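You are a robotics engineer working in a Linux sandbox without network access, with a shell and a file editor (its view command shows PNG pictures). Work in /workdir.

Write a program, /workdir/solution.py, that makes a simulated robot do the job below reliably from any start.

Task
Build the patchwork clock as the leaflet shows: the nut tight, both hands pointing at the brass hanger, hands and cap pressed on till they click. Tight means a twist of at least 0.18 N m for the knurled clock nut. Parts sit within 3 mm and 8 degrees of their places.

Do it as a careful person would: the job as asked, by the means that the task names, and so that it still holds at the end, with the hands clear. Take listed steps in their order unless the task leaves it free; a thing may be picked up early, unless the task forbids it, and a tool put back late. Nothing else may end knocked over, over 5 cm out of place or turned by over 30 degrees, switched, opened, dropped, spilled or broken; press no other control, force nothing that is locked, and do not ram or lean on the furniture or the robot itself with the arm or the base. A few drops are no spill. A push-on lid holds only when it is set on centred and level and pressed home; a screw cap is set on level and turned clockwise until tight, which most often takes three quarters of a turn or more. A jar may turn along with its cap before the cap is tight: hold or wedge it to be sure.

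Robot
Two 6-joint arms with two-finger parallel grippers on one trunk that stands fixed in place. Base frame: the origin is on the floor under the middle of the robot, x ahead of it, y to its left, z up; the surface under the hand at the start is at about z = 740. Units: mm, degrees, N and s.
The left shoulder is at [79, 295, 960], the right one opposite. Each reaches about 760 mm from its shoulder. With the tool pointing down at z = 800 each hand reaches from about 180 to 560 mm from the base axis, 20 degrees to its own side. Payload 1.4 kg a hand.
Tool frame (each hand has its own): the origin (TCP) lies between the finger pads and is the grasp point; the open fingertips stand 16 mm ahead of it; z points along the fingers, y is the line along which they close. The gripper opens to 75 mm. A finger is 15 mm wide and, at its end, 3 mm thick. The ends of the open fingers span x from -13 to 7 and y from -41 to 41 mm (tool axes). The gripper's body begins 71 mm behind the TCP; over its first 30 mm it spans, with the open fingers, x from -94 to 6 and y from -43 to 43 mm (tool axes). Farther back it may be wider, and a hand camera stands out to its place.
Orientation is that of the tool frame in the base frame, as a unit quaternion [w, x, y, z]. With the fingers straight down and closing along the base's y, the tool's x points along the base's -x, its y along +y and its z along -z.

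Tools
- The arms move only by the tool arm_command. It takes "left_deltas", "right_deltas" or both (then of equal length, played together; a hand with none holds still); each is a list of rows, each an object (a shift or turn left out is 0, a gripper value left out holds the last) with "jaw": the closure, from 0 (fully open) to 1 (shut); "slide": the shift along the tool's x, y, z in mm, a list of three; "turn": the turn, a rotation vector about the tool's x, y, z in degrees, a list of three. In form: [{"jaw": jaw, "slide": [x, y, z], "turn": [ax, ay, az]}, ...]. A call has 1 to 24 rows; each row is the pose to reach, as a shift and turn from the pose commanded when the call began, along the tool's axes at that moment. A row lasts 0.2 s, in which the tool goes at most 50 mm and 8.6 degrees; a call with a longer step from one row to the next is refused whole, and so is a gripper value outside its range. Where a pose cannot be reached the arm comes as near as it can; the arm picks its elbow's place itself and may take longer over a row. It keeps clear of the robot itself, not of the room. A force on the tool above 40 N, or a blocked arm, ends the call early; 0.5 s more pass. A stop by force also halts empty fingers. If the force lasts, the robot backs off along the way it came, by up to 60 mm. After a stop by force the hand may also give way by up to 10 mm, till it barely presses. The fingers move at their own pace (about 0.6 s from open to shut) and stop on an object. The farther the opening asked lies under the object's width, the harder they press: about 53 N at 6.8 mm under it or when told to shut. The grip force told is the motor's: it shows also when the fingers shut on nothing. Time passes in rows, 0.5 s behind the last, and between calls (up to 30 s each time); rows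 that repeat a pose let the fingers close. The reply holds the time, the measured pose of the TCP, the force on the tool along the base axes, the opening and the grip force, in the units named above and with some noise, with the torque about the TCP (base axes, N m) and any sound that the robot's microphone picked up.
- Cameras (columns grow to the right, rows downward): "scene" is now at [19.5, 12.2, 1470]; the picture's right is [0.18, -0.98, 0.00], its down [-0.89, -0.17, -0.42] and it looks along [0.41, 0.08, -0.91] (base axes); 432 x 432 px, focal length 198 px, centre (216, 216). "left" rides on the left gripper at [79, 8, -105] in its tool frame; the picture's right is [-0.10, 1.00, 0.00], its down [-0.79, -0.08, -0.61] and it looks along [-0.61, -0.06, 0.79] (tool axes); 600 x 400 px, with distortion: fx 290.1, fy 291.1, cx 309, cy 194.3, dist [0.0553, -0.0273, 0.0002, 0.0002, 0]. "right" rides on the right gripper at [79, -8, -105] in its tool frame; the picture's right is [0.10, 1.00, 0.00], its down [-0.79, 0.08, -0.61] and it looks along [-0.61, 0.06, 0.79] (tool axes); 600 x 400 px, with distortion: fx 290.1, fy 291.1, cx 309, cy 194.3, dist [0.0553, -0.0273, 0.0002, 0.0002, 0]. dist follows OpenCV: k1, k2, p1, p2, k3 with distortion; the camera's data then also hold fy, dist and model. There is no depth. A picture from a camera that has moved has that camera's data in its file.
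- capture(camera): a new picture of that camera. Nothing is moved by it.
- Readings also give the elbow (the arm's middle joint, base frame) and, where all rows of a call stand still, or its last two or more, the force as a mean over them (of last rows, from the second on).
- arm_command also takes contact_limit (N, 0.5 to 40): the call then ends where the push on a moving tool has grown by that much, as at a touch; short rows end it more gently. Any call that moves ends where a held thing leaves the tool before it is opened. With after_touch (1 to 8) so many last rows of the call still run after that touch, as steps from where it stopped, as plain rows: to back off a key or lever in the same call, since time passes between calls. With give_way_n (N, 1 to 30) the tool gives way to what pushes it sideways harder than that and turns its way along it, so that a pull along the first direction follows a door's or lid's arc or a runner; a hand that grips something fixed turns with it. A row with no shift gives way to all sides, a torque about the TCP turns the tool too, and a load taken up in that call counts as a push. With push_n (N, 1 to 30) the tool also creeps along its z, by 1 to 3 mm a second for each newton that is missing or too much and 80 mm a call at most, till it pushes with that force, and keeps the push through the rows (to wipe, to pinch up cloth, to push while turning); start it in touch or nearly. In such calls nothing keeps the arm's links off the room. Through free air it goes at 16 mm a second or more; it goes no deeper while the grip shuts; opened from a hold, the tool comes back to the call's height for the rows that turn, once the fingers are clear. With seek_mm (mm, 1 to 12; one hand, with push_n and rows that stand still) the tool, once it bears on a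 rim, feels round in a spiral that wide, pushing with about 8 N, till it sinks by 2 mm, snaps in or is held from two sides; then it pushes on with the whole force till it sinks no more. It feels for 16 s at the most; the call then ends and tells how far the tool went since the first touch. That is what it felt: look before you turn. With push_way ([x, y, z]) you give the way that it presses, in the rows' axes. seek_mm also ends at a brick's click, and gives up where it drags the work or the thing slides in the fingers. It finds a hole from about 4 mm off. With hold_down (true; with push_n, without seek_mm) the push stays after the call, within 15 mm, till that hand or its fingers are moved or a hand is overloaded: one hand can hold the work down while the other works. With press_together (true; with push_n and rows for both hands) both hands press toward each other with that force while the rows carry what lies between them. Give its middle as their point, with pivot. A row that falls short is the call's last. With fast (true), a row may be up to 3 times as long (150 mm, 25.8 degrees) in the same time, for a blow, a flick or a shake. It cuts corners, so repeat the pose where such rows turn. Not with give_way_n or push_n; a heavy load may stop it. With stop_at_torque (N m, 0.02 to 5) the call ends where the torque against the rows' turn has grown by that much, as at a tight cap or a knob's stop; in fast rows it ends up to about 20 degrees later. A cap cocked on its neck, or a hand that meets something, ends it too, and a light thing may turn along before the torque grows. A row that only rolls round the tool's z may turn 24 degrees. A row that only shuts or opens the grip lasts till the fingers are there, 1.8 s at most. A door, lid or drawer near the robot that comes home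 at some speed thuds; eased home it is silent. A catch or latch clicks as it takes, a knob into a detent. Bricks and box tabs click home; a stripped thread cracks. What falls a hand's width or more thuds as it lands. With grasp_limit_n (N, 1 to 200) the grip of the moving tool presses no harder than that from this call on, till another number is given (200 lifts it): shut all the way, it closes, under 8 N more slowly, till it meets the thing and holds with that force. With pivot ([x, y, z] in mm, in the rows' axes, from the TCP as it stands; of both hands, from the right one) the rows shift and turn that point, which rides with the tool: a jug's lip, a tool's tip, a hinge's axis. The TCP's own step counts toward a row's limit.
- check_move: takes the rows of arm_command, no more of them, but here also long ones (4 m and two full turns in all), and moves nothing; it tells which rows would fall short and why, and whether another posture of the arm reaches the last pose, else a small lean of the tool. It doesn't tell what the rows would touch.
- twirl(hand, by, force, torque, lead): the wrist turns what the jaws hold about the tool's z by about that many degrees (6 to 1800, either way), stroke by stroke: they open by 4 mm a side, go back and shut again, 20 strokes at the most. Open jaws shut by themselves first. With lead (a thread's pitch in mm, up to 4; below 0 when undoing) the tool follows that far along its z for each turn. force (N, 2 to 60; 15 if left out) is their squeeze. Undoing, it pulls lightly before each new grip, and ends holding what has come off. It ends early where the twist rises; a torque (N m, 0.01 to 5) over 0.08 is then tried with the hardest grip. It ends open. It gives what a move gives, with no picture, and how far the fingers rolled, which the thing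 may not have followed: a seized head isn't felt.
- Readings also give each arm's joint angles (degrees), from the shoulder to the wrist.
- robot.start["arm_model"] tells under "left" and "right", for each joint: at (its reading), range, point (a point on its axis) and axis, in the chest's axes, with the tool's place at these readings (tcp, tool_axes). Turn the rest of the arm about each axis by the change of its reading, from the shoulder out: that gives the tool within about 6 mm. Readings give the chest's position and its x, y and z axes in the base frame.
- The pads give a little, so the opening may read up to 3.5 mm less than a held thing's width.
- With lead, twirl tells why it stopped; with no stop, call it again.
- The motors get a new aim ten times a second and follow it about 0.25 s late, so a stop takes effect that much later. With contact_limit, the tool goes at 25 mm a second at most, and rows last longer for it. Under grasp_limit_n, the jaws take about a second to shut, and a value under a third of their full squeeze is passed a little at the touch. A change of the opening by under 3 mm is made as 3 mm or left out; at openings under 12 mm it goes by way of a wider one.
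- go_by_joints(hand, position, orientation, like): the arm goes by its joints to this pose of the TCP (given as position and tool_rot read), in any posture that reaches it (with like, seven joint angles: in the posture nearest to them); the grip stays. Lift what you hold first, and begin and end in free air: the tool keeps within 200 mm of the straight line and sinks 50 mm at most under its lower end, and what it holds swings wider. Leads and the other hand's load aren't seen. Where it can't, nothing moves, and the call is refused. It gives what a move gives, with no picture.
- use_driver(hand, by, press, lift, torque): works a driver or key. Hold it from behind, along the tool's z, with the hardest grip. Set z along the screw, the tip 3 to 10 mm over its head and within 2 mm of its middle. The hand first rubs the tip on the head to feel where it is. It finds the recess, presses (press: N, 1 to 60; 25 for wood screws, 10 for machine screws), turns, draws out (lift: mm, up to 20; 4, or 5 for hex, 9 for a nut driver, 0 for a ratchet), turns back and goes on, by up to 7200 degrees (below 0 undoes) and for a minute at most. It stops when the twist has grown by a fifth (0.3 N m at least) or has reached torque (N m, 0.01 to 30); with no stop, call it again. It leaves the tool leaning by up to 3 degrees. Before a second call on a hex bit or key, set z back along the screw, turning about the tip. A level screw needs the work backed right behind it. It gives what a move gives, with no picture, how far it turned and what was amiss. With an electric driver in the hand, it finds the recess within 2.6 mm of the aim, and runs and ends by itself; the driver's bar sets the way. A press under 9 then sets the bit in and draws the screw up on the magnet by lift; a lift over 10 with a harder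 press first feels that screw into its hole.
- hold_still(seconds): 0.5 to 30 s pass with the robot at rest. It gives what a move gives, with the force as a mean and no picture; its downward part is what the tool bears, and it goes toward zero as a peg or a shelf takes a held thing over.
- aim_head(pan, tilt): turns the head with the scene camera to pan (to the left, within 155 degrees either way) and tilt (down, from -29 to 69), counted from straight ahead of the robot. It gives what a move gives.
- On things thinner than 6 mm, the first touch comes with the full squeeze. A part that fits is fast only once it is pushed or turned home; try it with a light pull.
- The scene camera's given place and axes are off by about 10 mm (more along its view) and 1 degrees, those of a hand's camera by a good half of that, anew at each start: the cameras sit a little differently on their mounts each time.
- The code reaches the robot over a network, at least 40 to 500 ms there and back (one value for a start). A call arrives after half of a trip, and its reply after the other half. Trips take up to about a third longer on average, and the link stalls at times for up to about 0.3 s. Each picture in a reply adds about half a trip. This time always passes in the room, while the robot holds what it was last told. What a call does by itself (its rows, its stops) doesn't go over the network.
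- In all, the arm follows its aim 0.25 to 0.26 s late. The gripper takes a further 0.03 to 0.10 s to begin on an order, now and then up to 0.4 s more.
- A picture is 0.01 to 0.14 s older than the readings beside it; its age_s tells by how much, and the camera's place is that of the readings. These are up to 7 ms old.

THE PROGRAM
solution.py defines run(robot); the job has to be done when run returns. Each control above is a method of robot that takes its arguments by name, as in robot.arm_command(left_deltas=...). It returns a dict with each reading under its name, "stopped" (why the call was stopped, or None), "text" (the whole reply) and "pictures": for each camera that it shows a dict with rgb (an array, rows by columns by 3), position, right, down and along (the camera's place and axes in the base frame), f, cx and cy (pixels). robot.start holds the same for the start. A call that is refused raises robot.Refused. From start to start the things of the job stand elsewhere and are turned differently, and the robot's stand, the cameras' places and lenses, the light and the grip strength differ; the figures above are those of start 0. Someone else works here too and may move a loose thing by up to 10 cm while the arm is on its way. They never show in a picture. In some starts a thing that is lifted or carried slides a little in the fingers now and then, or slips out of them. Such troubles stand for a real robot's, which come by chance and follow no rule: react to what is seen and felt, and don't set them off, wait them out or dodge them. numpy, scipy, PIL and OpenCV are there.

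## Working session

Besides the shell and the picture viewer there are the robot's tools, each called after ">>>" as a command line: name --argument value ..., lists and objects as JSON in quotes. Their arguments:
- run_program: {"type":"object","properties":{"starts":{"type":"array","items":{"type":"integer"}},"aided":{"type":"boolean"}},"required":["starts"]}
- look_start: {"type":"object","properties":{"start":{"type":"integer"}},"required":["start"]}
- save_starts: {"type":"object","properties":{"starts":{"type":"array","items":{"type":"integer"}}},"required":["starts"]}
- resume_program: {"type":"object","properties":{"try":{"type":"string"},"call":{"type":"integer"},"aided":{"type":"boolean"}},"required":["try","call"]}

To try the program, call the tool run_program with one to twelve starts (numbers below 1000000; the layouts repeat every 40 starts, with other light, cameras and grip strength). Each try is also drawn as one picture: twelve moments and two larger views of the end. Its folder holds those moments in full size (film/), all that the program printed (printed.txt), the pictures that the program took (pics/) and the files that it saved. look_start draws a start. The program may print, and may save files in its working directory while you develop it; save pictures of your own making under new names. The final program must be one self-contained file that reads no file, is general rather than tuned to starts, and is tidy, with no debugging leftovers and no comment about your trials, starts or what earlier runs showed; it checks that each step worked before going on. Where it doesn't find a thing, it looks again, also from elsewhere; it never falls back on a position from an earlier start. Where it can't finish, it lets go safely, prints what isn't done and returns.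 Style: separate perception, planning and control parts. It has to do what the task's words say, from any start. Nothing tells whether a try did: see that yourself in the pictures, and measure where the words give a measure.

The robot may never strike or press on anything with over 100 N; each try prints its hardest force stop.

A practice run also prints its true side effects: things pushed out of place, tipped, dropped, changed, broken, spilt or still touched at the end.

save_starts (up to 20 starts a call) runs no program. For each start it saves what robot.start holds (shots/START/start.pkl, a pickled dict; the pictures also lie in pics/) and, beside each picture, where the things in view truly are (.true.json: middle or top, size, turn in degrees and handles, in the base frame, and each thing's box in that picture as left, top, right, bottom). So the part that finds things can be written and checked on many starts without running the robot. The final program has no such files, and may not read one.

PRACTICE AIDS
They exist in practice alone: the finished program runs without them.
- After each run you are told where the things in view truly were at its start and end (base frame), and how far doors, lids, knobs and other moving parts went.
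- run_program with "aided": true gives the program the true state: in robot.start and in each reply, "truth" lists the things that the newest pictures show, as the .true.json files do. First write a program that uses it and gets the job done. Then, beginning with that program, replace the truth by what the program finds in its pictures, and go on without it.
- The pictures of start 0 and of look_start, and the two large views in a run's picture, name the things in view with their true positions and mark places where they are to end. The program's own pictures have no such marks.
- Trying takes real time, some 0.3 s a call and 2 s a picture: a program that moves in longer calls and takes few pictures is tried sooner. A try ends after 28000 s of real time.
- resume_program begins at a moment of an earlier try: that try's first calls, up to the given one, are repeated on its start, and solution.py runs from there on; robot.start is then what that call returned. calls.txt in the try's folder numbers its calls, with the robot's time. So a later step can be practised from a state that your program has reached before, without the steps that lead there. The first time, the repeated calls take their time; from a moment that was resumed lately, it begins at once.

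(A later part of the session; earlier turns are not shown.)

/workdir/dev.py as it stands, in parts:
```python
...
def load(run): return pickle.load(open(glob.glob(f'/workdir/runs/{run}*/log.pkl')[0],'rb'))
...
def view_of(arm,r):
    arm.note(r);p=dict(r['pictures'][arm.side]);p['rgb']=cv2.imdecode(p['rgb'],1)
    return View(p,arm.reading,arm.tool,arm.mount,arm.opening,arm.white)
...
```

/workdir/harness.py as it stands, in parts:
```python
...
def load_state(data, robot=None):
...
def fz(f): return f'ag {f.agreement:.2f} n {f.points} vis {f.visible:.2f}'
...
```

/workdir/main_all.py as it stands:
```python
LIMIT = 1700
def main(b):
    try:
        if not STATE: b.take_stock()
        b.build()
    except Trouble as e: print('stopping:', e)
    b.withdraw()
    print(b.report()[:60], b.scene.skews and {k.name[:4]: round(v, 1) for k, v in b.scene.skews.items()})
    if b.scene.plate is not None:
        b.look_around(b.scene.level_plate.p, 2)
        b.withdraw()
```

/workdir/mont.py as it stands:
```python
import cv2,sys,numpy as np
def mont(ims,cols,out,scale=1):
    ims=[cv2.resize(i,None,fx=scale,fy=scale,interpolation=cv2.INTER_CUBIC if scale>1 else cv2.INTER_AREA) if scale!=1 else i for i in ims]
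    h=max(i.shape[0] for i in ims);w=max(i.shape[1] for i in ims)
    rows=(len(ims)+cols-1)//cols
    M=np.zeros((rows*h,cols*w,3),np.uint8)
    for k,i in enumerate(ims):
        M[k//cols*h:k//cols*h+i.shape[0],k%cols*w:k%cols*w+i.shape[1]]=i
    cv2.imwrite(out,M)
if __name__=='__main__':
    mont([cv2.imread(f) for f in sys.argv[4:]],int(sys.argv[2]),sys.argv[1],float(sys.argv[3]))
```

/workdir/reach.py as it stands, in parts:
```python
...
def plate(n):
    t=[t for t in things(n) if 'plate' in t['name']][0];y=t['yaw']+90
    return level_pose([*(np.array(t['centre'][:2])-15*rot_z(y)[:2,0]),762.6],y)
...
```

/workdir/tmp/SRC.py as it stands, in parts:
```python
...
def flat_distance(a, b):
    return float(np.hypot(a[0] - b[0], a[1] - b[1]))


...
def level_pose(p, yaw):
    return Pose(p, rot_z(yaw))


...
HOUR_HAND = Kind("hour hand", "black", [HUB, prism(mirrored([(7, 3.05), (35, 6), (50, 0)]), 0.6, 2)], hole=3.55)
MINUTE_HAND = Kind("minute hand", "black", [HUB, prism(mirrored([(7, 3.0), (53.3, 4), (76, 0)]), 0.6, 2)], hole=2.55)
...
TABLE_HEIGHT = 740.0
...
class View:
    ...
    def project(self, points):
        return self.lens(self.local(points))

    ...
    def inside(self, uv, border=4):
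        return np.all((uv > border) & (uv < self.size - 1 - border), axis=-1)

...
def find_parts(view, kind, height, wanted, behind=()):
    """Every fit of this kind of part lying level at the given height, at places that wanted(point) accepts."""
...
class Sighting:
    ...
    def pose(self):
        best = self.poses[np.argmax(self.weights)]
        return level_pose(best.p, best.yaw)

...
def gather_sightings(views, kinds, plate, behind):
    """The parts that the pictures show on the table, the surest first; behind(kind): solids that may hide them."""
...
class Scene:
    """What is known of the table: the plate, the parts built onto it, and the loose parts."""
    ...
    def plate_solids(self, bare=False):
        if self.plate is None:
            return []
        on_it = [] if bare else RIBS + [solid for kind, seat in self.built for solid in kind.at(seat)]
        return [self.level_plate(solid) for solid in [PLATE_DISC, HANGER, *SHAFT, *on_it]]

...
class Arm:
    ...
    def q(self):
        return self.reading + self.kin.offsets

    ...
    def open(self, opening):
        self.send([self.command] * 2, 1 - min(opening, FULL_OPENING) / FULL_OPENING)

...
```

```bash
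cd /workdir && cat > t11.py <<'E'
from dev import *
for f,K,at in (('tmp/stock_037_start11.pkl',MINUTE_HAND,[295,-219]),('tmp/stock_037_start8.pkl',MINUTE_HAND,[486,174]),('tmp/stock_037_start8.pkl',MINUTE_HAND,[453,20])):
    st,caps,(pp,py),parts,T=pickle.load(open(f,'rb'));b=load_state(st);sc=b.scene=Scene();sc.plate=level_pose(pp,py)
    print(f,sc.plate.p,[(k,q.round()) for k,q in parts if 'hand' in k])
    for n,r in caps[-29:]:
        v=view_of(b.arms[list(r['pictures'])[0]=='right'],r)
        if not v.inside(v.project(np.array([*at,740.]))): continue
        for K in (HOUR_HAND,MINUTE_HAND):
          for fit in find_parts(v,K,TABLE_HEIGHT,lambda p:flat_distance(p,at)<80,sc.plate_solids()): print(n,K.name,fit.pose.p,round(fit.pose.yaw),fz(fit))
E
python t11.py
```

```text
tmp/stock_037_start11.pkl [378.36  74.86 763.5 ] [('minute hand', array([ 295., -219.,  740.])), ('hour hand', array([ 248., -233.,  740.]))]
18 hour hand [ 248.35 -230.58  740.  ] 119 ag 1.00 n 44 vis 0.75
18 hour hand [ 288.33 -221.08  740.  ] 15 ag 0.90 n 46 vis 0.82
18 minute hand [ 288.25 -221.07  740.  ] 15 ag 0.97 n 63 vis 0.86
18 minute hand [ 248.35 -230.67  740.  ] 121 ag 0.55 n 31 vis 0.78
25 hour hand [ 254.21 -228.6   740.  ] 119 ag 0.98 n 60 vis 0.64
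25 hour hand [ 294.6  -218.85  740.  ] 16 ag 0.70 n 44 vis 0.78
25 minute hand [ 294.55 -218.87  740.  ] 15 ag 0.97 n 76 vis 0.82
25 minute hand [ 254.17 -228.64  740.  ] 116 ag 0.83 n 52 vis 0.52
37 hour hand [ 288.67 -220.07  740.  ] 16 ag 0.53 n 30 vis 0.58
37 minute hand [ 288.54 -220.02  740.  ] 15 ag 0.95 n 72 vis 0.64
39 hour hand [ 248.18 -232.77  739.99] 120 ag 0.96 n 69 vis 0.82
39 hour hand [ 287.93 -223.1   740.  ] 18 ag 0.73 n 47 vis 0.79
39 minute hand [ 287.9  -223.05  740.  ] 15 ag 0.93 n 75 vis 0.84
39 minute hand [ 248.17 -232.73  740.  ] 119 ag 0.55 n 51 vis 0.85
42 hour hand [ 252.72 -231.33  740.  ] 119 ag 0.96 n 74 vis 0.85
42 hour hand [ 292.25 -221.5   740.  ] 18 ag 0.81 n 52 vis 0.73
42 minute hand [ 292.29 -221.47  740.  ] 14 ag 0.98 n 64 vis 0.61
42 minute hand [ 252.71 -231.31  740.  ] 119 ag 0.59 n 56 vis 0.87
53 hour hand [ 250.75 -225.12  739.99] 120 ag 0.98 n 63 vis 0.78
53 hour hand [ 290.38 -215.91  740.  ] 16 ag 0.82 n 51 vis 0.81
53 minute hand [ 290.26 -215.84  740.  ] 15 ag 1.00 n 64 vis 0.69
53 minute hand [ 250.71 -224.91  740.  ] 120 ag 0.55 n 45 vis 0.84
64 hour hand [ 289.26 -218.95  740.  ] 15 ag 0.88 n 61 vis 0.83
64 minute hand [ 289.25 -218.94  740.  ] 15 ag 0.97 n 86 vis 0.86
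67 hour hand [ 250.54 -230.05  740.  ] 120 ag 0.96 n 25 vis 0.70
67 hour hand [ 291.15 -221.56  740.  ] 16 ag 0.88 n 22 vis 0.64
67 minute hand [ 291.12 -221.5   740.  ] 14 ag 1.00 n 26 vis 0.54
67 minute hand [ 250.55 -229.92  740.  ] 119 ag 0.64 n 21 vis 0.75
71 hour hand [ 288.73 -219.51  740.  ] 14 ag 0.96 n 23 vis 0.71
71 hour hand [ 248.07 -228.19  740.  ] 120 ag 0.95 n 20 vis 0.68
71 minute hand [ 288.62 -219.58  740.  ] 15 ag 0.88 n 29 vis 0.79
71 minute hand [ 248.13 -228.06  740.  ] 120 ag 0.71 n 20 vis 0.74
tmp/stock_037_start8.pkl [505.92  79.51 763.5 ] [('hour hand', array([ 369., -246.,  740.])), ('minute hand', array([ 299., -359.,  740.]))]
8 minute hand [486.07 174.24 740.  ] -139 ag 0.48 n 22 vis 0.50
tmp/stock_037_start8.pkl [505.92  79.51 763.5 ] [('hour hand', array([ 369., -246.,  740.])), ('minute hand', array([ 299., -359.,  740.]))]
49 minute hand [453.46  19.75 740.  ] 125 ag 0.49 n 17 vis 0.45
```

```bash
cd /workdir && cat > thands.py <<'E'
from dev import *
from multiprocessing import Pool
def one(f):
    st,caps,(pp,py),parts,T=pickle.load(open(f,'rb'));b=load_state(st);sc=b.scene=Scene();sc.plate=level_pose(pp,py)
    views=[view_of(b.arms[list(r['pictures'])[0]=='right'],r) for n,r in caps[-29:]]
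    S=gather_sightings(views,[HOUR_HAND,MINUTE_HAND],sc.plate,lambda k:sc.plate_solids());out=[]
    for k,q in parts:
        if 'hand' in k:
            w={s.kind.name==k:(round(sum(s.weights),2),int(s.is_sure)) for s in S[::-1] if flat_distance(s.pose.p,q)<15}
            out.append(f'{k[:4]} right {w.get(True)} wrong {w.get(False)}')
    rest=[(s.kind.name[:4],s.pose.p[:2].round().tolist(),round(sum(s.weights),2),int(s.is_sure)) for s in S if all(flat_distance(s.pose.p,q)>15 for k,q in parts if 'hand' in k)]
    return f[10:-4],*sorted(out),rest
if __name__=='__main__':
    for r in Pool(2).imap(one,sorted(glob.glob('tmp/stock_*.pkl'))): print(*r,sep=' | ')
E
time python thands.py 2>&1 | sed 's/np.float64//g' | cut -c1-260
```

```text
037_start1 | hour right ((1.08), 1) wrong ((0.49), 0) | minu right ((1.01), 0) wrong ((0.48), 0) | [('minu', [160.0, -167.0], (0.14), 0), ('minu', [690.0, -152.0], (0.04), 0)]
037_start10 | hour right ((1.55), 1) wrong ((0.59), 1) | minu right ((0.56), 0) wrong ((0.49), 0) | [('hour', [678.0, -103.0], (0.18), 0), ('hour', [671.0, -133.0], (0.18), 0), ('hour', [258.0, -139.0], (0.08), 0), ('hour', [337.0, -48.0], (0.05), 0)]
037_start11 | hour right ((2.03), 1) wrong ((0.77), 1) | minu right ((2.78), 1) wrong ((1.83), 1) | [('hour', [664.0, -52.0], (0.19), 0), ('hour', [662.0, -14.0], (0.12), 0), ('minu', [663.0, -51.0], (0.08), 0), ('hour', [295.0, -51.0], (0.07), 0), ('hour', [6
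037_start12 | hour right ((2.32), 1) wrong ((0.75), 1) | minu right ((0.72), 0) wrong ((0.81), 1) | [('hour', [777.0, -2.0], (0.08), 0), ('hour', [774.0, 37.0], (0.07), 0), ('minu', [369.0, -226.0], (0.05), 0)]
037_start15 | hour right ((1.3), 1) wrong ((0.47), 0) | minu right ((1.93), 1) wrong ((1.18), 1) | [('hour', [465.0, 272.0], (0.17), 0), ('hour', [540.0, 127.0], (0.1), 0), ('hour', [833.0, 31.0], (0.04), 0)]
037_start2 | hour right ((1.29), 1) wrong ((0.5), 0) | minu right ((2.82), 1) wrong ((1.68), 1) | [('hour', [387.0, 400.0], (0.16), 0), ('hour', [692.0, -113.0], (0.14), 0), ('minu', [387.0, 400.0], (0.09), 0), ('hour', [242.0, -78.0], (0.09), 0), ('hour', [72
037_start3 | hour right ((2.31), 1) wrong ((0.7), 1) | minu right ((1.03), 1) wrong ((0.71), 1) | [('hour', [567.0, 335.0], (0.42), 0), ('hour', [740.0, 49.0], (0.05), 0)]
037_start4 | hour right ((1.87), 1) wrong ((0.71), 1) | minu right ((1.67), 1) wrong ((1.0), 1) | [('hour', [698.0, -36.0], (0.36), 0), ('hour', [724.0, -20.0], (0.13), 0), ('minu', [696.0, -44.0], (0.11), 0), ('hour', [275.0, 341.0], (0.07), 0), ('hour', [693
037_start5 | hour right ((2.21), 1) wrong ((1.06), 1) | minu right ((1.1), 1) wrong ((0.78), 0) | [('hour', [650.0, 237.0], (0.37), 0), ('hour', [374.0, -120.0], (0.12), 0), ('hour', [240.0, 56.0], (0.11), 0), ('hour', [411.0, -134.0], (0.1), 0), ('hour', [776
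037_start7 | hour right ((1.12), 1) wrong ((0.5), 0) | minu right ((1.53), 1) wrong ((1.08), 1) | [('hour', [648.0, 58.0], (0.15), 0), ('minu', [648.0, 58.0], (0.08), 0), ('hour', [202.0, 91.0], (0.07), 0)]
037_start8 | hour right ((2.52), 1) wrong ((1.02), 1) | minu right ((0.51), 0) wrong ((0.43), 0) | [('hour', [736.0, -11.0], (0.24), 0), ('hour', [287.0, 242.0], (0.13), 0), ('hour', [358.0, -126.0], (0.1), 0), ('hour', [321.0, -117.0], (0.09), 0), ('hour', [7
037_start9 | hour right ((1.6), 1) wrong ((0.6), 1) | minu right ((0.98), 0) wrong ((0.57), 0) | [('minu', [358.0, -86.0], (0.04), 0)]
038_start0 | hour right ((3.23), 1) wrong ((0.86), 1) | minu right ((1.58), 1) wrong ((0.7), 1) | [('hour', [343.0, 298.0], (0.23), 0), ('hour', [329.0, -279.0], (0.1), 0), ('hour', [558.0, 470.0], (0.09), 0), ('hour', [246.0, 44.0], (0.05), 0)]
038_start13 | hour right ((3.07), 1) wrong ((0.95), 1) | minu right ((3.02), 1) wrong ((1.87), 1) | [('hour', [660.0, 47.0], (0.24), 0), ('minu', [150.0, -60.0], (0.08), 0), ('hour', [661.0, -495.0], (0.08), 0), ('hour', [662.0, 82.0], (0.07), 0), ('hour', [48
038_start14 | hour right ((3.33), 1) wrong ((1.28), 1) | minu right ((2.99), 1) wrong ((1.44), 1) | [('hour', [475.0, 321.0], (0.42), 0), ('minu', [475.0, 321.0], (0.17), 0), ('hour', [236.0, 405.0], (0.06), 0), ('minu', [236.0, 404.0], (0.05), 0)]
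038_start15 | hour right ((3.65), 1) wrong ((1.39), 1) | minu right ((3.96), 1) wrong ((2.27), 1) | [('hour', [597.0, -485.0], (0.08), 0)]
038_start16 | hour right ((0.79), 1) wrong ((0.3), 0) | minu right ((2.06), 1) wrong ((1.23), 1) | [('hour', [687.0, -137.0], (0.14), 0), ('hour', [681.0, -48.0], (0.14), 0), ('hour', [216.0, -0.0], (0.11), 0), ('minu', [687.0, -137.0], (0.1), 0), ('minu', [66
038_start17 | hour right ((2.69), 1) wrong ((1.06), 1) | minu right ((1.36), 1) wrong ((0.68), 1) | [('hour', [390.0, 323.0], (0.41), 0), ('hour', [393.0, 221.0], (0.16), 0), ('hour', [418.0, -97.0], (0.08), 0)]
038_start18 | hour right ((1.32), 1) wrong ((0.47), 0) | minu right ((1.06), 1) wrong ((0.55), 1) | [('hour', [179.0, -50.0], (0.12), 0), ('hour', [646.0, -233.0], (0.11), 0), ('minu', [157.0, 22.0], (0.07), 0), ('minu', [179.0, -50.0], (0.06), 0), ('hour', [2
038_start19 | hour right ((2.42), 1) wrong ((0.86), 1) | minu right ((2.42), 1) wrong ((1.22), 1) | [('hour', [778.0, 103.0], (0.22), 0), ('hour', [390.0, 332.0], (0.21), 0), ('hour', [648.0, 480.0], (0.19), 0), ('minu', [654.0, 476.0], (0.06), 0), ('hour', [5
038_start2 | hour right ((0.79), 1) wrong ((0.22), 0) | minu right ((2.82), 1) wrong ((1.6), 1) | [('minu', [157.0, -1.0], (0.14), 0), ('hour', [619.0, -242.0], (0.12), 0), ('hour', [386.0, 400.0], (0.1), 0), ('minu', [157.0, 115.0], (0.09), 0), ('minu', [146.
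038_start4 | hour right ((1.74), 1) wrong ((0.72), 1) | minu right ((1.62), 1) wrong ((0.92), 1) | [('hour', [690.0, -43.0], (0.32), 0), ('hour', [723.0, -22.0], (0.13), 0), ('hour', [692.0, -7.0], (0.07), 0), ('minu', [690.0, -43.0], (0.07), 0), ('hour', [275
038_start5 | hour right ((2.26), 1) wrong ((0.96), 1) | minu right ((1.16), 1) wrong ((0.84), 0) | [('hour', [652.0, 241.0], (0.29), 0), ('hour', [410.0, -133.0], (0.14), 0), ('hour', [310.0, -388.0], (0.07), 0), ('hour', [632.0, -85.0], (0.05), 0)]
038_start6 | hour right ((1.19), 1) wrong ((0.47), 0) | minu right ((2.35), 1) wrong ((1.51), 1) | [('hour', [360.0, 270.0], (0.26), 0)]
real	1m32.573s
user	2m56.796s
sys	0m1.148s
```

```bash
cd /workdir && ls && wc -l src/*.py && cat build.py && cat ed.py
```

```text
__pycache__
an1.py
an2.py
an3.py
an4.py
an5.py
an6.py
base0.py
base1.py
build.py
cal0.py
cm.py
ctl0.py
dev.py
e1.py
e2.py
e3.py
e4.py
ed.py
ent.py
fails.py
final.py
fing0.py
fing1.py
fitplate.py
harness.py
hooks.py
kin0.py
lg
lint.py
main1.py
main2.py
main3.py
main4.py
main5.py
main_770.py
main_all.py
main_hh.py
main_short.py
main_skew.py
mkbench.py
mkhand.py
mkstock.py
mont.py
pics
probe.py
reach.py
runs
sf.py
shapefit.py
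shots
show.py
solution.py
src
src_036
src_037
src_038
src_038b
src_040
src_042
src_045
src_046
src_048
start0
t1.py
t10.py
t11.py
t12.py
t13.py
t14.py
t15.py
t16.py
t2.py
t26.py
t26b.py
t26c.py
t29.py
t29b.py
t3.py
t4.py
t42.py
t43.py
t44.py
t45.py
t46.py
t47.py
t48.py
t49.py
t5.py
t50.py
t6.py
t7.py
t8.py
t9.py
tb2.py
tb3.py
tbench.py
tblade.py
tcal.py
tcal2.py
tcov.py
tdepth.py
tend.py
tfar.py
tfar2.py
thand1.py
thands.py
thold.py
thold2.py
tkin1.py
tkin2.py
tkin3.py
tkin4.py
tkin5.py
tl.py
tlag.py
tmask.py
tmed0.py
tmed1.py
tmisses.py
tmp
tnear.py
topt.py
tpl.py
tpl2.py
tpl3.py
tpl4.py
tplat.py
tplate.py
tplmove.py
trel.py
trev.py
tru.py
tsearch.py
tseat.py
tseat2.py
tseat3.py
tseat4.py
tsight.py
tskew.py
tskew2.py
tslid.py
tsp.py
tstall.py
tstock.py
tsure.py
tsz.py
ttrace.py
tyel.py
util.py
vis0.py
zoom.py
   219 src/a_geometry.py
   124 src/b_shapes.py
   702 src/c_perception.py
   623 src/d_planning.py
   310 src/e_control.py
   852 src/f_task.py
  2830 total
#!/usr/bin/env python
"""build.py [main.py] [run:call ...]  ->  solution.py with the dev harness; 'final' -> the clean file"""
import sys,glob,base64,zlib,re
src=''.join(open(f).read() for f in sorted(glob.glob('/workdir/src/*.py')))
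if sys.argv[1:]==['final']:
    open('/workdir/solution.py','w').write(src);sys.exit()
main=[a for a in sys.argv[1:] if a.endswith('.py')] or ['main_all.py'];states=[]
for a in sys.argv[1:]:
    if ':' in a:
        run,n=a.split(':');d='/workdir/runs/'+run
        clock=int(re.search(r'\[%s (\d+)s\] CHECKPOINT'%n,open(d+'/log.txt').read())[1])
        states.append((clock,int(n),base64.b64encode(zlib.compress(open(f'{d}/state_{n}.pkl','rb').read())).decode()))
open('/workdir/solution.py','w').write(src+open('/workdir/harness.py').read()+'STATES=%r\n'%states+open('/workdir/hooks.py').read()+open(main[0]).read())
def sub(f,a,b,cnt=1):
    s=open(f).read();assert a in s,(f,a);open(f,'w').write(s.replace(a,b,cnt))
def between(f,a,b,new):
    s=open(f).read();i=s.index(a);j=s.index(b,i) if b else len(s);open(f,'w').write(s[:i]+new+s[j:])
A,B,C,D,E,F=['/workdir/src/'+n for n in ('a_geometry.py','b_shapes.py','c_perception.py','d_planning.py','e_control.py','f_task.py')]
```

```bash
cd /workdir && cat src/f_task.py | head -520
```

```text
# ======================================================================== the job


class Hold:
    """A part in the fingers: its pose on the tool, and how surely its height there is known."""

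    def __init__(self, arm, part, grip, pose, height_spread):
        self.arm, self.part, self.kind, self.grip = arm, part, part.kind, grip
        self.pose = self.expected = pose
        self.height_spread, self.width, self.agreement = height_spread, arm.opening, 0.0

    @property
    def is_empty(self):
        return self.arm.opening < 0.55 * self.width

    @property
    def where(self):
        return self.arm.tool @ self.pose

    def tool_for(self, pose):
        return pose @ self.pose.inverse()

    def correct_height(self, error):
        """Takes a height found by touch. The camera can only have erred along its line of sight."""
        sight = self.pose.p - self.arm.mount.p
        self.pose = self.expected = self.pose.shifted(sight * error / (self.arm.tool.R[2] @ sight))
        self.height_spread = 0.25

    def fit(self, view, behind, start, spread, reaches):
        start = view.tool @ start
        closing, up = view.tool.R[:, 1], start.R[:, 2]
        axes = nearest_rotation(np.column_stack([np.cross(closing, up), closing, up]))
        return fit_part(view, self.kind, start, spread, behind, reaches, axes)

    def measure(self, view, behind=()):
        """Refits the part in the fingers, allowing for its having slid; behind: solids that may hide some of it."""
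        def merit(slid):                # a part slides up or down far more readily than sideways
            return slid.agreement - 0.025 * flat_distance(slid.pose.p, view.tool(self.pose.p))

        spin = 0.1 if self.kind.is_round else 4
        fits = [self.fit(view, behind, self.expected @ level_pose([0, 0, 0], yaw),
                         [1.5, 0.6, self.height_spread, 0.7, 1.5, spin], (4, 3, 2))
                for yaw in ((0, -9, 9) if self.kind.is_hand else [0])]
        fit = max(fits, key=lambda f: f.points * f.agreement * (1.2 if f is fits[0] else 1))
        if fit.agreement < max(0.8 * self.agreement, 0.5):
            shifts = [[-5, 0, 0], [5, 0, 0], *np.outer([-8, -4, 0, 4], view.tool.R[2])]
            slid = max((self.fit(view, behind, self.pose.shifted(shift), [1.5, 0.6, 3, 2, 8, 2 * spin], (9, 5, 3, 2))
                        for shift in shifts), key=merit)
            if merit(slid) > fit.agreement + 0.1:
                fit, self.expected, self.height_spread = slid, view.tool.inverse() @ slid.pose, 1.5
        if fit.agreement < 0.35:
            raise Trouble(f"the {self.kind.name} does not show in the fingers")
        self.pose, self.agreement = view.tool.inverse() @ fit.pose, max(fit.agreement, 0.9 * self.agreement)


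class Builder:
    """Builds the clock step by step, checking each step in the hand cameras' pictures."""

    NUT_PRESS = 14.0                    # N; pressed down so hard, the plate does not turn along with the nut
    NUT_TWIST = 0.3                     # N m, well over what counts as tight
    GRIPPED_PUSH = 28                   # N; about here a part slides in the fingers
    STEEP_ARC = 220.0                   # mm; nearer to its base, a shoulder drags along what a finger comes down on
    HAND_SKEW = 8.0                     # degrees by which a hand may miss the hanger
    TURNS = 9                           # the most that are spent on one part
    LANDINGS = 4                        # how often a part is brought down on its seat before it is gripped anew

    def __init__(self, robot):
        self.arms = [Arm(robot, side) for side in ("left", "right")]
        self.scene = Scene()
        self.hold = None
        self.haven = None               # where the held part can be put back
        self.last_seen = None           # where to begin looking for a part that has gone missing
        self.in_doubt = False           # whether the hands must be freed and the plate looked over before going on

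    @property
    def heard_click(self):
        """Whether something has clicked since the last part went fast."""
        return any(word in arm.sounds for arm in self.arms for word in ("snap", "click"))

    def forget_sounds(self):
        for arm in self.arms:
            arm.sounds = ""

    def note_fast(self, kind):
        self.scene.fast.add(kind)
        self.forget_sounds()

    # ---------------------------------------------------------------- moving about

    def travel(self, arm, tool, opening=None):
        load = [filled(self.hold.pose(s), 3) for s in self.hold.kind.solids] if self.hold else []
        if not arm.in_step:
            arm.get_in_step()
        path = air_path(self.scene, arm, tool, load)
        arm.follow(path, jaw=None if opening is None else 1 - opening / FULL_OPENING)
        if np.linalg.norm(arm.tool.p - arm.kin.forward(path[-1]).p) > 17:
            arm.get_in_step()
            raise Trouble(f"something is in the way of the {arm.side} arm")

    def park(self, arm):
        home = arm.kin.mirroring(PARKED)
        if np.linalg.norm(arm.tool.p - home.p) > 25:
            self.travel(arm, home, FULL_OPENING)

    def use(self, arm):
        for other in self.arms:
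            if other is not arm:
                self.park(other)
                other.in_step = False       # a stop of one arm resets the other's command too

    # ---------------------------------------------------------------- finding things

    def look_from(self, arm, tools):
        """Pictures from those of the poses that the arm gets to."""
        views = []
        for tool in tools:
            try:
                self.use(arm)
                self.travel(arm, tool, FULL_OPENING)
                views.append(arm.look())
            except Trouble as trouble:
                print(f"{trouble}; doing without that picture")
        return views

    def sweep(self, arm, shift=0.0):
        """Pictures of this arm's half of the table, from its lookouts or from a little inboard and below them."""
        return self.look_from(arm, [arm.kin.mirroring(q).shifted([0, arm.kin.sign * shift, -shift]) for q in LOOKOUTS])

    def take_stock(self):
        """Looks over the table, calibrates both arms on the plate and lists the parts."""
        scene, views = self.scene, {}
        self.withdraw()
        for arm in self.arms:
            views[arm] = self.sweep(arm)
            if not views[arm]:
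                raise Trouble(f"the {arm.side} arm can't look over the table")
            arm.white = np.median([table_colour(view.raw) for view in views[arm]], axis=0)
            arm.mount = fit_fingers(sorted(views[arm], key=lambda view: view.tool.R[2, 2])[:4], arm.mount)
            views[arm] = [View(v.picture, v.reading, v.tool, arm.mount, v.opening, arm.white) for v in views[arm]]
        for _ in range(3):
            if self.calibrate(views):
                break
            views = {arm: self.sweep(arm, 35) for arm in self.arms}
        else:
            raise Trouble("the plate is nowhere to be seen")
        views = [view for arm in self.arms for view in views[arm]]
        scene.tape, scene.spread = find_tape(views), scene.plate(cylinder(PLATE_RADIUS, 0, 0, 12))
        self.list_parts(views, KINDS)

    def calibrate(self, views):
        """Finds the plate in each arm's pictures and adds more of it; tells whether these agree on the arms' errors.

        The arm that looks first also looks last, so that it shows if the plate is moved in between.
        """
        scene, shots, sightings = self.scene, [], []
        found = [find_plate(view, [450, 0], 320) for arm in self.arms for view in views[arm]]
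        if not any(found):
            return False
        scene.plate = max(filter(None, found), key=lambda fit: fit.points).pose
        for arm in self.arms[::-1]:
            poses = view_poses(scene, arm, scene.level_plate.p, (260, 330, 400, 470), 25)
            shots += [(arm, tool) for tool in varied(poses, 6, lambda tool, q: q * [2, 1, 1, 1, 1.5, 0.5])]
        for arm, tool in shots + shots[2:3]:
            views[arm] += self.look_from(arm, [tool])
        for arm, view in ((arm, view) for arm in self.arms for view in views[arm]):
            fit = find_plate(view, scene.plate.p, 130)
            if fit and fit.agreement > 0.6 and fit.visible > 0.5:
                fit.pose = nearest_hour(fit.pose, scene.plate.yaw)
                sightings.append((arm, view, fit))
        models, plate, agreeing = calibrate(self.arms, sightings)
        if (len(agreeing) < len(sightings) - 1 or any((abs(kin.offsets) > 7 * kin.OFFSET_SPREADS).any() for kin in models)
                or any(sum(arm is seen_by for seen_by, _, _ in agreeing) < 4 for arm in self.arms)
                or any(view is views[self.arms[-1]][-1] for _, view, _ in set(sightings) - set(agreeing))):
            return False
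        hanger = sum(hanger_votes(view, fit.pose) for _, view, fit in agreeing).argmax()
        scene.plate = plate @ Pose(R=PETAL_SEATS[hanger].R)
        for arm, kin in zip(self.arms, models):
            arm.kin = kin
            for view in views[arm]:
                view.place(kin.forward(view.reading + kin.offsets), arm.mount)
        return True

    def list_parts(self, views, kinds):
        """Adds the surest sightings of these kinds to the loose parts; doubtful ones get a closer look first."""
        scene, doubts = self.scene, dict.fromkeys(kinds, 0)

        def behind(kind):
            return scene.plate_solids() + scene.decoys(kind)

        def is_new(seen):
            return scene.missing(seen.kind) and all(flat_distance(seen.pose.p, part.pose.p) > 20 for part in scene.loose)

        for sighting in filter(is_new, gather_sightings(views, kinds, scene.level_plate, behind)):
            kind, candidates = sighting.kind, [sighting]
            if not sighting.is_sure and doubts[kind] < 3:
                doubts[kind] += 1
                closer = self.look_around(sighting.pose.p)
                candidates = gather_sightings(views + closer, [kind], scene.level_plate, behind)
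            for seen in filter(is_new, candidates):
                if seen.is_sure:
                    scene.loose.append(Part(kind, seen.pose))
                    scene.spread = np.vstack([scene.spread, seen.pose.p])

    def look_around(self, target, count=3):
        """Pictures of a place from several sides."""
        for arm in sorted(self.arms, key=lambda arm: flat_distance(arm.kin.base, target)):
            for distances in ((270, 340, 430), (400, 460, 520)):
                poses = view_poses(self.scene, arm, target, distances, 30)
                if len(poses) > 3:
                    return self.look_from(arm, varied(poses, count, lambda tool, q: unit(tool(arm.mount.p) - target)))
        return []

    def inspect(self, kind, place):
        """Looks closely around a place for missing parts of a kind, however they lie."""
        scene, views = self.scene, self.look_around(place)
        for pose in find_strays(views, kind, scene.alike(kind), scene.plate)[:scene.missing(kind)]:
            pose = right_side_up(views, kind, pose, UP if self.last_seen is None else self.last_seen.R[:, 2])
            if pose.tilt < 20 and pose(kind.middle)[2] < TABLE_HEIGHT + kind.height / 2 + 3.5:
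                pose = level_pose([*pose.p[:2], TABLE_HEIGHT], pose.yaw)
            seats = [seat for seat in scene.free_seats(kind) if np.linalg.norm(scene.plate(seat.p) - pose.p) < 7
                     and self.shows_seated(self.plate_sightings(views), kind, seat)]
            if seats:
                scene.built.append((kind, seats[0]))
            else:
                scene.loose.append(Part(kind, pose))
        self.list_parts(views, [kind])

    def search(self, kind):
        """Finds the missing parts of a kind: where something was last lost, on the plate, or anywhere else."""
        scene = self.scene
        for place in (self.last_seen, scene.level_plate):
            if scene.missing(kind) and place is not None:
                self.inspect(kind, np.array([*place.p[:2], TABLE_HEIGHT + 15]))
        self.last_seen, views = None, []
        for shift, arm in itertools.product((35, 0), self.arms):
            if scene.missing(kind):
                fresh = self.sweep(arm, shift)
                views += fresh
                self.list_parts(views, [kind])
                for pose in find_strays(fresh, kind, scene.alike(kind), scene.plate)[:3]:
                    if scene.missing(kind):
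                        self.inspect(kind, pose.p)
        if scene.missing(kind):
            self.uncover(kind)
        if not any(part.kind is kind for part in scene.loose) and scene.free_seats(kind):
            raise Trouble(f"the {kind.name} is nowhere to be seen")

    def uncover(self, kind):
        """Slides the plate off its place, and looks there for a part that may have lain under it."""
        scene = self.scene
        suspect = Part(kind, level_pose([*scene.plate.p[:2], TABLE_HEIGHT], 0))
        scene.loose.append(suspect)
        try:
            for _ in range(8):
                if not self.make_room():
                    break
        finally:
            scene.loose.remove(suspect)
        self.inspect(kind, suspect.pose.p)

    def review_plate(self):
        """Finds the plate anew and strikes off the parts that no longer sit on it."""
        scene = self.scene
        for _ in range(2):
            views = self.look_around(scene.level_plate.p)
            plate = plate_in_views(views, scene.plate, scene.built)
            if plate is None:
                continue
            before, scene.plate = scene.plate, plate
            if flat_distance(before.p, scene.plate.p) < 30:
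                sightings = self.plate_sightings(views)
                for kind, seat in scene.doubtful():
                    if sightings and not self.shows_seated(sightings, kind, seat) and kind not in scene.fast:
                        scene.built.remove((kind, seat))
                        scene.skews.pop(kind, None)
                return
        raise Trouble("the plate is nowhere to be seen")

    def plate_sightings(self, views):
        """The pictures that show the plate, each with the plate's pose as seen in it."""
        scene = self.scene
        fits = [refit_plate(view, scene.level_plate, scene.built) for view in views]
        return [(view, fit.pose) for view, fit in zip(views, fits) if fit.agreement > 0.5]

    def shows_seated(self, sightings, kind, seat):
        """Whether a sighting shows a part on its seat; for a petal, half of them must. Notes how well a hand points."""
        scene, count, skews = self.scene, 0, []
        slack = 0 if kind.is_petal or kind in scene.fast else (FREE_DROPS[kind] - seat.p[2]) / 2
        for view, plate in sightings:
            pose = plate @ seat.raised(slack)
            count += shows_in_pose(view, kind, pose, scene.screens(plate, kind, pose, view.camera.p))
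            skew = blade_skew(view, kind, pose) if kind.is_hand else None
            if skew is not None:
                skews.append(skew)
        if skews:
            scene.skews[kind] = float(np.median(skews))
        return count >= max(kind.is_petal * len(sightings) / 2, 1)

    def check_seat(self, arm, kind, seat):
        """Makes sure, from above a part that the arm has just left, that it sits in its place."""
        view = arm.look()
        self.scene.skews.pop(kind, None)
        self.sight_plate(view)
        if not self.shows_seated([(view, self.scene.plate)], kind, seat) and kind not in self.scene.fast:
            raise Trouble(f"the {kind.name} does not seem to sit in its place")

    def sight_part(self, arm, part):
        """Finds a part from the pose in which the arm hovers over it."""
        view, known, decoys = arm.look(), part.pose, self.scene.decoys(part.kind)
        self.last_seen = known
        if part.on_table:
            fits = find_parts(view, part.kind, TABLE_HEIGHT, lambda p: flat_distance(p, known.p) < 130, decoys)
            fits = [fit for fit in fits if all(flat_distance(fit.pose.p, other.pose.p) > 20
                                               for other in self.scene.loose if other is not part)]
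            if not fits and not part.kind.is_petal:         # it may not stand out from the shadow around it
                fit = fit_part(view, part.kind, known, [6, 6, 0.1, 0.3, 0.3, 3], (), (10, 6, 3, 2))
                fits = [fit] if fit.agreement > 0.55 and fit.visible > 0.45 else []
        else:
            fit = fit_part(view, part.kind, known, [6, 6, 2, 5, 5, 6], (), (10, 6, 3, 2))
            fits = [fit] if fit.agreement > 0.35 else []
        if not fits:
            self.scene.loose.remove(part)
            raise Moved(f"the {part.kind.name} is no longer there")
        pose = min(fits, key=lambda fit: flat_distance(fit.pose.p, known.p)).pose
        if not part.on_table:
            part.pose, change = pose, known.step_to(pose)
            if np.linalg.norm(change[:3]) > 8 or np.linalg.norm(change[3:]) > 10:
                raise Moved(f"the {part.kind.name} has moved")
            return pose
        part.pose = level_pose([*pose.p[:2], TABLE_HEIGHT], known.yaw if part.kind.is_round else pose.yaw)
        if shows_slot(view, part.kind, part.kind.overturned(pose)) > 0.5:
            part.pose = part.kind.overturned(part.pose)
            raise Moved(f"the {part.kind.name} lies upside down")
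        if flat_distance(pose.p, known.p) > 15 or abs(wrap(part.pose.yaw - known.yaw)) > 8:
            raise Moved(f"the {part.kind.name} has moved")
        return Pose(pose.p, part.pose.R)

    def sight_plate(self, view, near=False):
        """Refits the plate as this arm sees it now."""
        scene = self.scene
        others = self.hold.kind.at(view.tool @ self.hold.pose) if self.hold else []
        fits = []
        if near:
            fits.append(fit_plate(view, scene.plate, [2, 2, 1.5, 0.3, 0.3, 0.5], scene.built, others, (5, 3, 2)))
        if not fits or fits[0].agreement < 0.7:
            fits.append(refit_plate(view, scene.level_plate, scene.built, others))
        fit = max(fits, key=lambda fit: fit.agreement)
        if fit.agreement < 0.5 or fit.points < 40:
            raise Trouble("the plate is not where it was")
        scene.plate = fit.pose

    def observe(self, near=True):
        """One picture for both the held part and the plate."""
        hold, view = self.hold, self.hold.arm.look()
        self.sight_plate(view, near)
        hold.measure(view, self.scene.screens(self.scene.plate, hold.kind, hold.where, view.camera.p))

    # ---------------------------------------------------------------- taking up and setting down

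    def straddle(self, arm, kind, pose, grip):
        """Lands the open fingertips on the table, centred on a small part, and gives that part's pose."""
        for _ in range(3):
            goal = (pose @ grip.tool).raised(-grip.tips)(FINGERTIP)
            arm.poise(FINGERTIP, goal, (1.0, 5.0), 0.7)
            arm.sink(FINGERTIP, goal[2] - 4)
            view = arm.look()
            table = arm.tool(np.vstack(finger_points(PAD_OUTLINE, arm.opening)))[:, 2].min()
            start = Pose(view.on_plane(view.project(pose.p), table)[0], pose.R)
            fit = fit_part(view, kind, start, [2, 2, 0.1, 0.3, 0.3, 0.1], (), (5, 3, 2))
            pose = fit.pose if fit.agreement > 0.45 else start
            miss = arm.tool.inverse()((pose @ grip.tool).raised(-grip.tips)(FINGERTIP))
            if abs(miss[0]) < 1.2:
                break
        return pose

    def pick(self, part, stance):
        arm, grip, kind = stance.arm, stance.grip, part.kind
        part.pose = stance.pose             # a round part counts as turned the way it is gripped
        self.use(arm)
        self.travel(arm, stance.hover, grip.opening)
        pose = self.sight_part(arm, part)
        tool = pose @ grip.tool
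        away = UP - tool.R[:, 1] * tool.R[2, 1]
        rise = np.vstack(kind.at(pose))[:, 2].max() + 6 - tool(PAD_OUTLINE)[:, 2].min()
        arm.line(tool.shifted(away * max(rise, kind.height + 4)), 7)
        spread = [3, 3, kind.depth_spread, 0.3, 0.3, 0.1 if kind.is_round else 3]
        fit = fit_part(arm.look(), kind, pose, spread, self.scene.decoys(kind), (8, 4, 2))
        if fit.visible > 0.5:
            if fit.agreement < (0.45 if part.on_table else 0.25):
                raise Moved(f"the {kind.name} has moved")
            pose = fit.pose
        tool = pose @ grip.tool
        arm.line(tool.shifted(6 * away), 3)
        self.scene.loose.remove(part)
        by_touch = part.on_table and not kind.is_petal
        if by_touch and grip.tips and flat_distance(pose.p, arm.kin.base) < self.STEEP_ARC:
            arm.line(tool.raised(-2.5), 2, free=False)
        elif by_touch:
            pose = self.straddle(arm, kind, pose, grip)
        elif grip.exact:
            arm.poise(FINGERTIP, tool(FINGERTIP), (-1.0, 1.0), 1.0)
        else:
            arm.poise(FINGERTIP, tool(FINGERTIP), (-1.2, 2.2), 1.5)
        arm.squeeze(20 if kind.is_petal or kind is MEDALLION else 200)
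        least, most = (grip.span - 5, grip.span + 2) if grip.exact else (max(grip.span - 22, 3), grip.span + 12)
        if not least < arm.opening < most:
            raise Trouble(f"the fingers missed the {kind.name}")
        held = arm.tool.inverse() @ pose
        held.p[1] = grip.tool.inverse().p[1]
        self.hold = Hold(arm, part, grip, held, 0.25 if by_touch else 1.0)
        if fit.visible > 0.8 and part.on_table and not by_touch:
            self.hold.measure(arm.look(), self.scene.decoys(kind))
            self.hold.expected = self.hold.pose
        arm.rise(24, 1)

    def release(self, gap=8.0):
        hold, self.hold = self.hold, None
        self.last_seen = hold.where
        hold.arm.relax()
        hold.arm.open(hold.width + gap)
        hold.arm.rise(HOVER)

    def set_down(self, pose, blindly=False):
        """Puts the held part on the table. Unless it was seen to sit well in the fingers, it must be found anew."""
        hold, arm = self.hold, self.hold.arm
        self.travel(arm, hold.tool_for(pose.raised(24)))
        if not blindly:
            hold.measure(arm.look())
        arm.line(hold.tool_for(pose.raised(5 if blindly else 3)))
        arm.sink(hold.pose.p, pose.p[2] - 5)
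        if not blindly:
            self.scene.loose.append(Part(hold.kind, level_pose([*hold.where.p[:2], TABLE_HEIGHT], hold.where.yaw)))
        self.release(12)

    def pull_in(self, part):
        """Draws a part that lies too far out to be gripped toward an arm. It has to be found anew after that."""
        pull, planned = plan_pull(self.scene, self.arms, part), part.pose
        if pull is None:
            self.last_seen = part.pose
            self.scene.loose.remove(part)
            raise Trouble(f"the {part.kind.name} is out of reach")
        arm, tool, shift = pull
        self.scene.pulls.append(tool)
        self.use(arm)
        self.travel(arm, tool.shifted(0.5 * shift + 35 * UP), 0)
        tool = tool.shifted(self.sight_part(arm, part).p - planned.p)
        self.scene.loose.remove(part)
        self.last_seen = part.pose.shifted(shift)
        arm.line(tool.raised(16))
        arm.sink(FINGERTIP, tool(FINGERTIP)[2] - 2)
        arm.wipe(FINGERTIP, shift, 4.0)
        arm.rise(HOVER)

    # ---------------------------------------------------------------- fitting parts

    def feel_for(self, search, point, mouth, depth, strokes):
        """Slides a point of the held part to and fro on a rim; tells whether it sank into the mouth beside it.

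        mouth: where on the plate that seems to be; depth: how far the part can sink there.
        """
        hold, arm, scene = self.hold, self.hold.arm, self.scene
        push, corrections = (5.5, (0, 1.5)) if hold.kind.is_petal else (7.5, (-1, 1))

        def offset():
            return scene.plate.inverse()(hold.where(point)) - mouth

        search.start = None
        for count in range(strokes + 1):
            if count:
                handy = scene.plate.R.T @ np.cross(UP, hold.where(point) - arm.kin.base)
                shift = search.next_stroke(offset(), unit(handy))
                arm.drag(hold.pose(point), scene.plate.R[:, :2] @ shift, search.pull)
            arm.wiggle(hold.pose(point), push)
            if offset()[2] + arm.YIELD * push < -0.7 * depth - 0.5:
                return True
            if hold.kind.is_petal:
                self.observe()
            else:
                self.sight_plate(arm.look(), near=True)
            if not -0.5 * depth < offset()[2] < 4:
                return offset()[2] < 0
            if not count:
                hold.correct_height(np.clip(-offset()[2], *corrections))
        return False

    def fit_petal(self, seat, stance):
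        """Lands the held petal a little to the side of its neighbours, and feels for its rib from there."""
        hold, arm, scene = self.hold, self.hold.arm, self.scene
        held_seat = scene.level_plate.inverse() @ stance.pose
        slot = np.array([-6.8 if held_seat.tilt > 1 else 3.7, 0, 0])
        depth = RIB_HEIGHT - held_seat(slot)[2]
        mouth, search = held_seat.raised(depth), Search(0.4, 2.0)
        neighbours = [other for _, other in scene.built if flat_distance(other.p, seat.p) < 30]
        aim = target = mouth.shifted(sum((seat.p - other.p) / 20 + 2.5 * seat.R[:, 0] for other in neighbours))
        self.travel(arm, hold.tool_for((scene.plate @ aim).raised(18)))
        for _ in range(self.LANDINGS):
            self.observe(near=False)
            arm.line(hold.tool_for(scene.plate @ aim.raised(2.5)), 4, free=False)
            arm.sink(hold.pose(slot), scene.plate(mouth(slot))[2] - 4)
            if self.feel_for(search, slot, mouth(slot), depth, 5):
                break
            miss = scene.plate.inverse()(hold.where(slot)) - target(slot)
            if miss[2] > 4:
                aim = aim.shifted(-0.6 * miss * [1, 1, 0])
            else:
                aim, target = (pose.shifted((mouth.p - target.p) / 2) for pose in (aim, target))
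            arm.rise(14)
        else:
            raise Trouble(f"the {hold.kind.name} does not go onto its rib")
        self.release(6)
        scene.built.append((hold.kind, seat))
        self.check_seat(arm, hold.kind, seat)

    def aim_at_shaft(self, stance):
        """Brings the held part to just over the tip of the shaft."""
        hold, arm, scene = self.hold, self.hold.arm, self.scene
        turn = scene.level_plate.R.T @ stance.pose.R
        self.travel(arm, hold.tool_for(scene.plate @ Pose(UP * (SHAFT_HEIGHT + 17), turn)))
```

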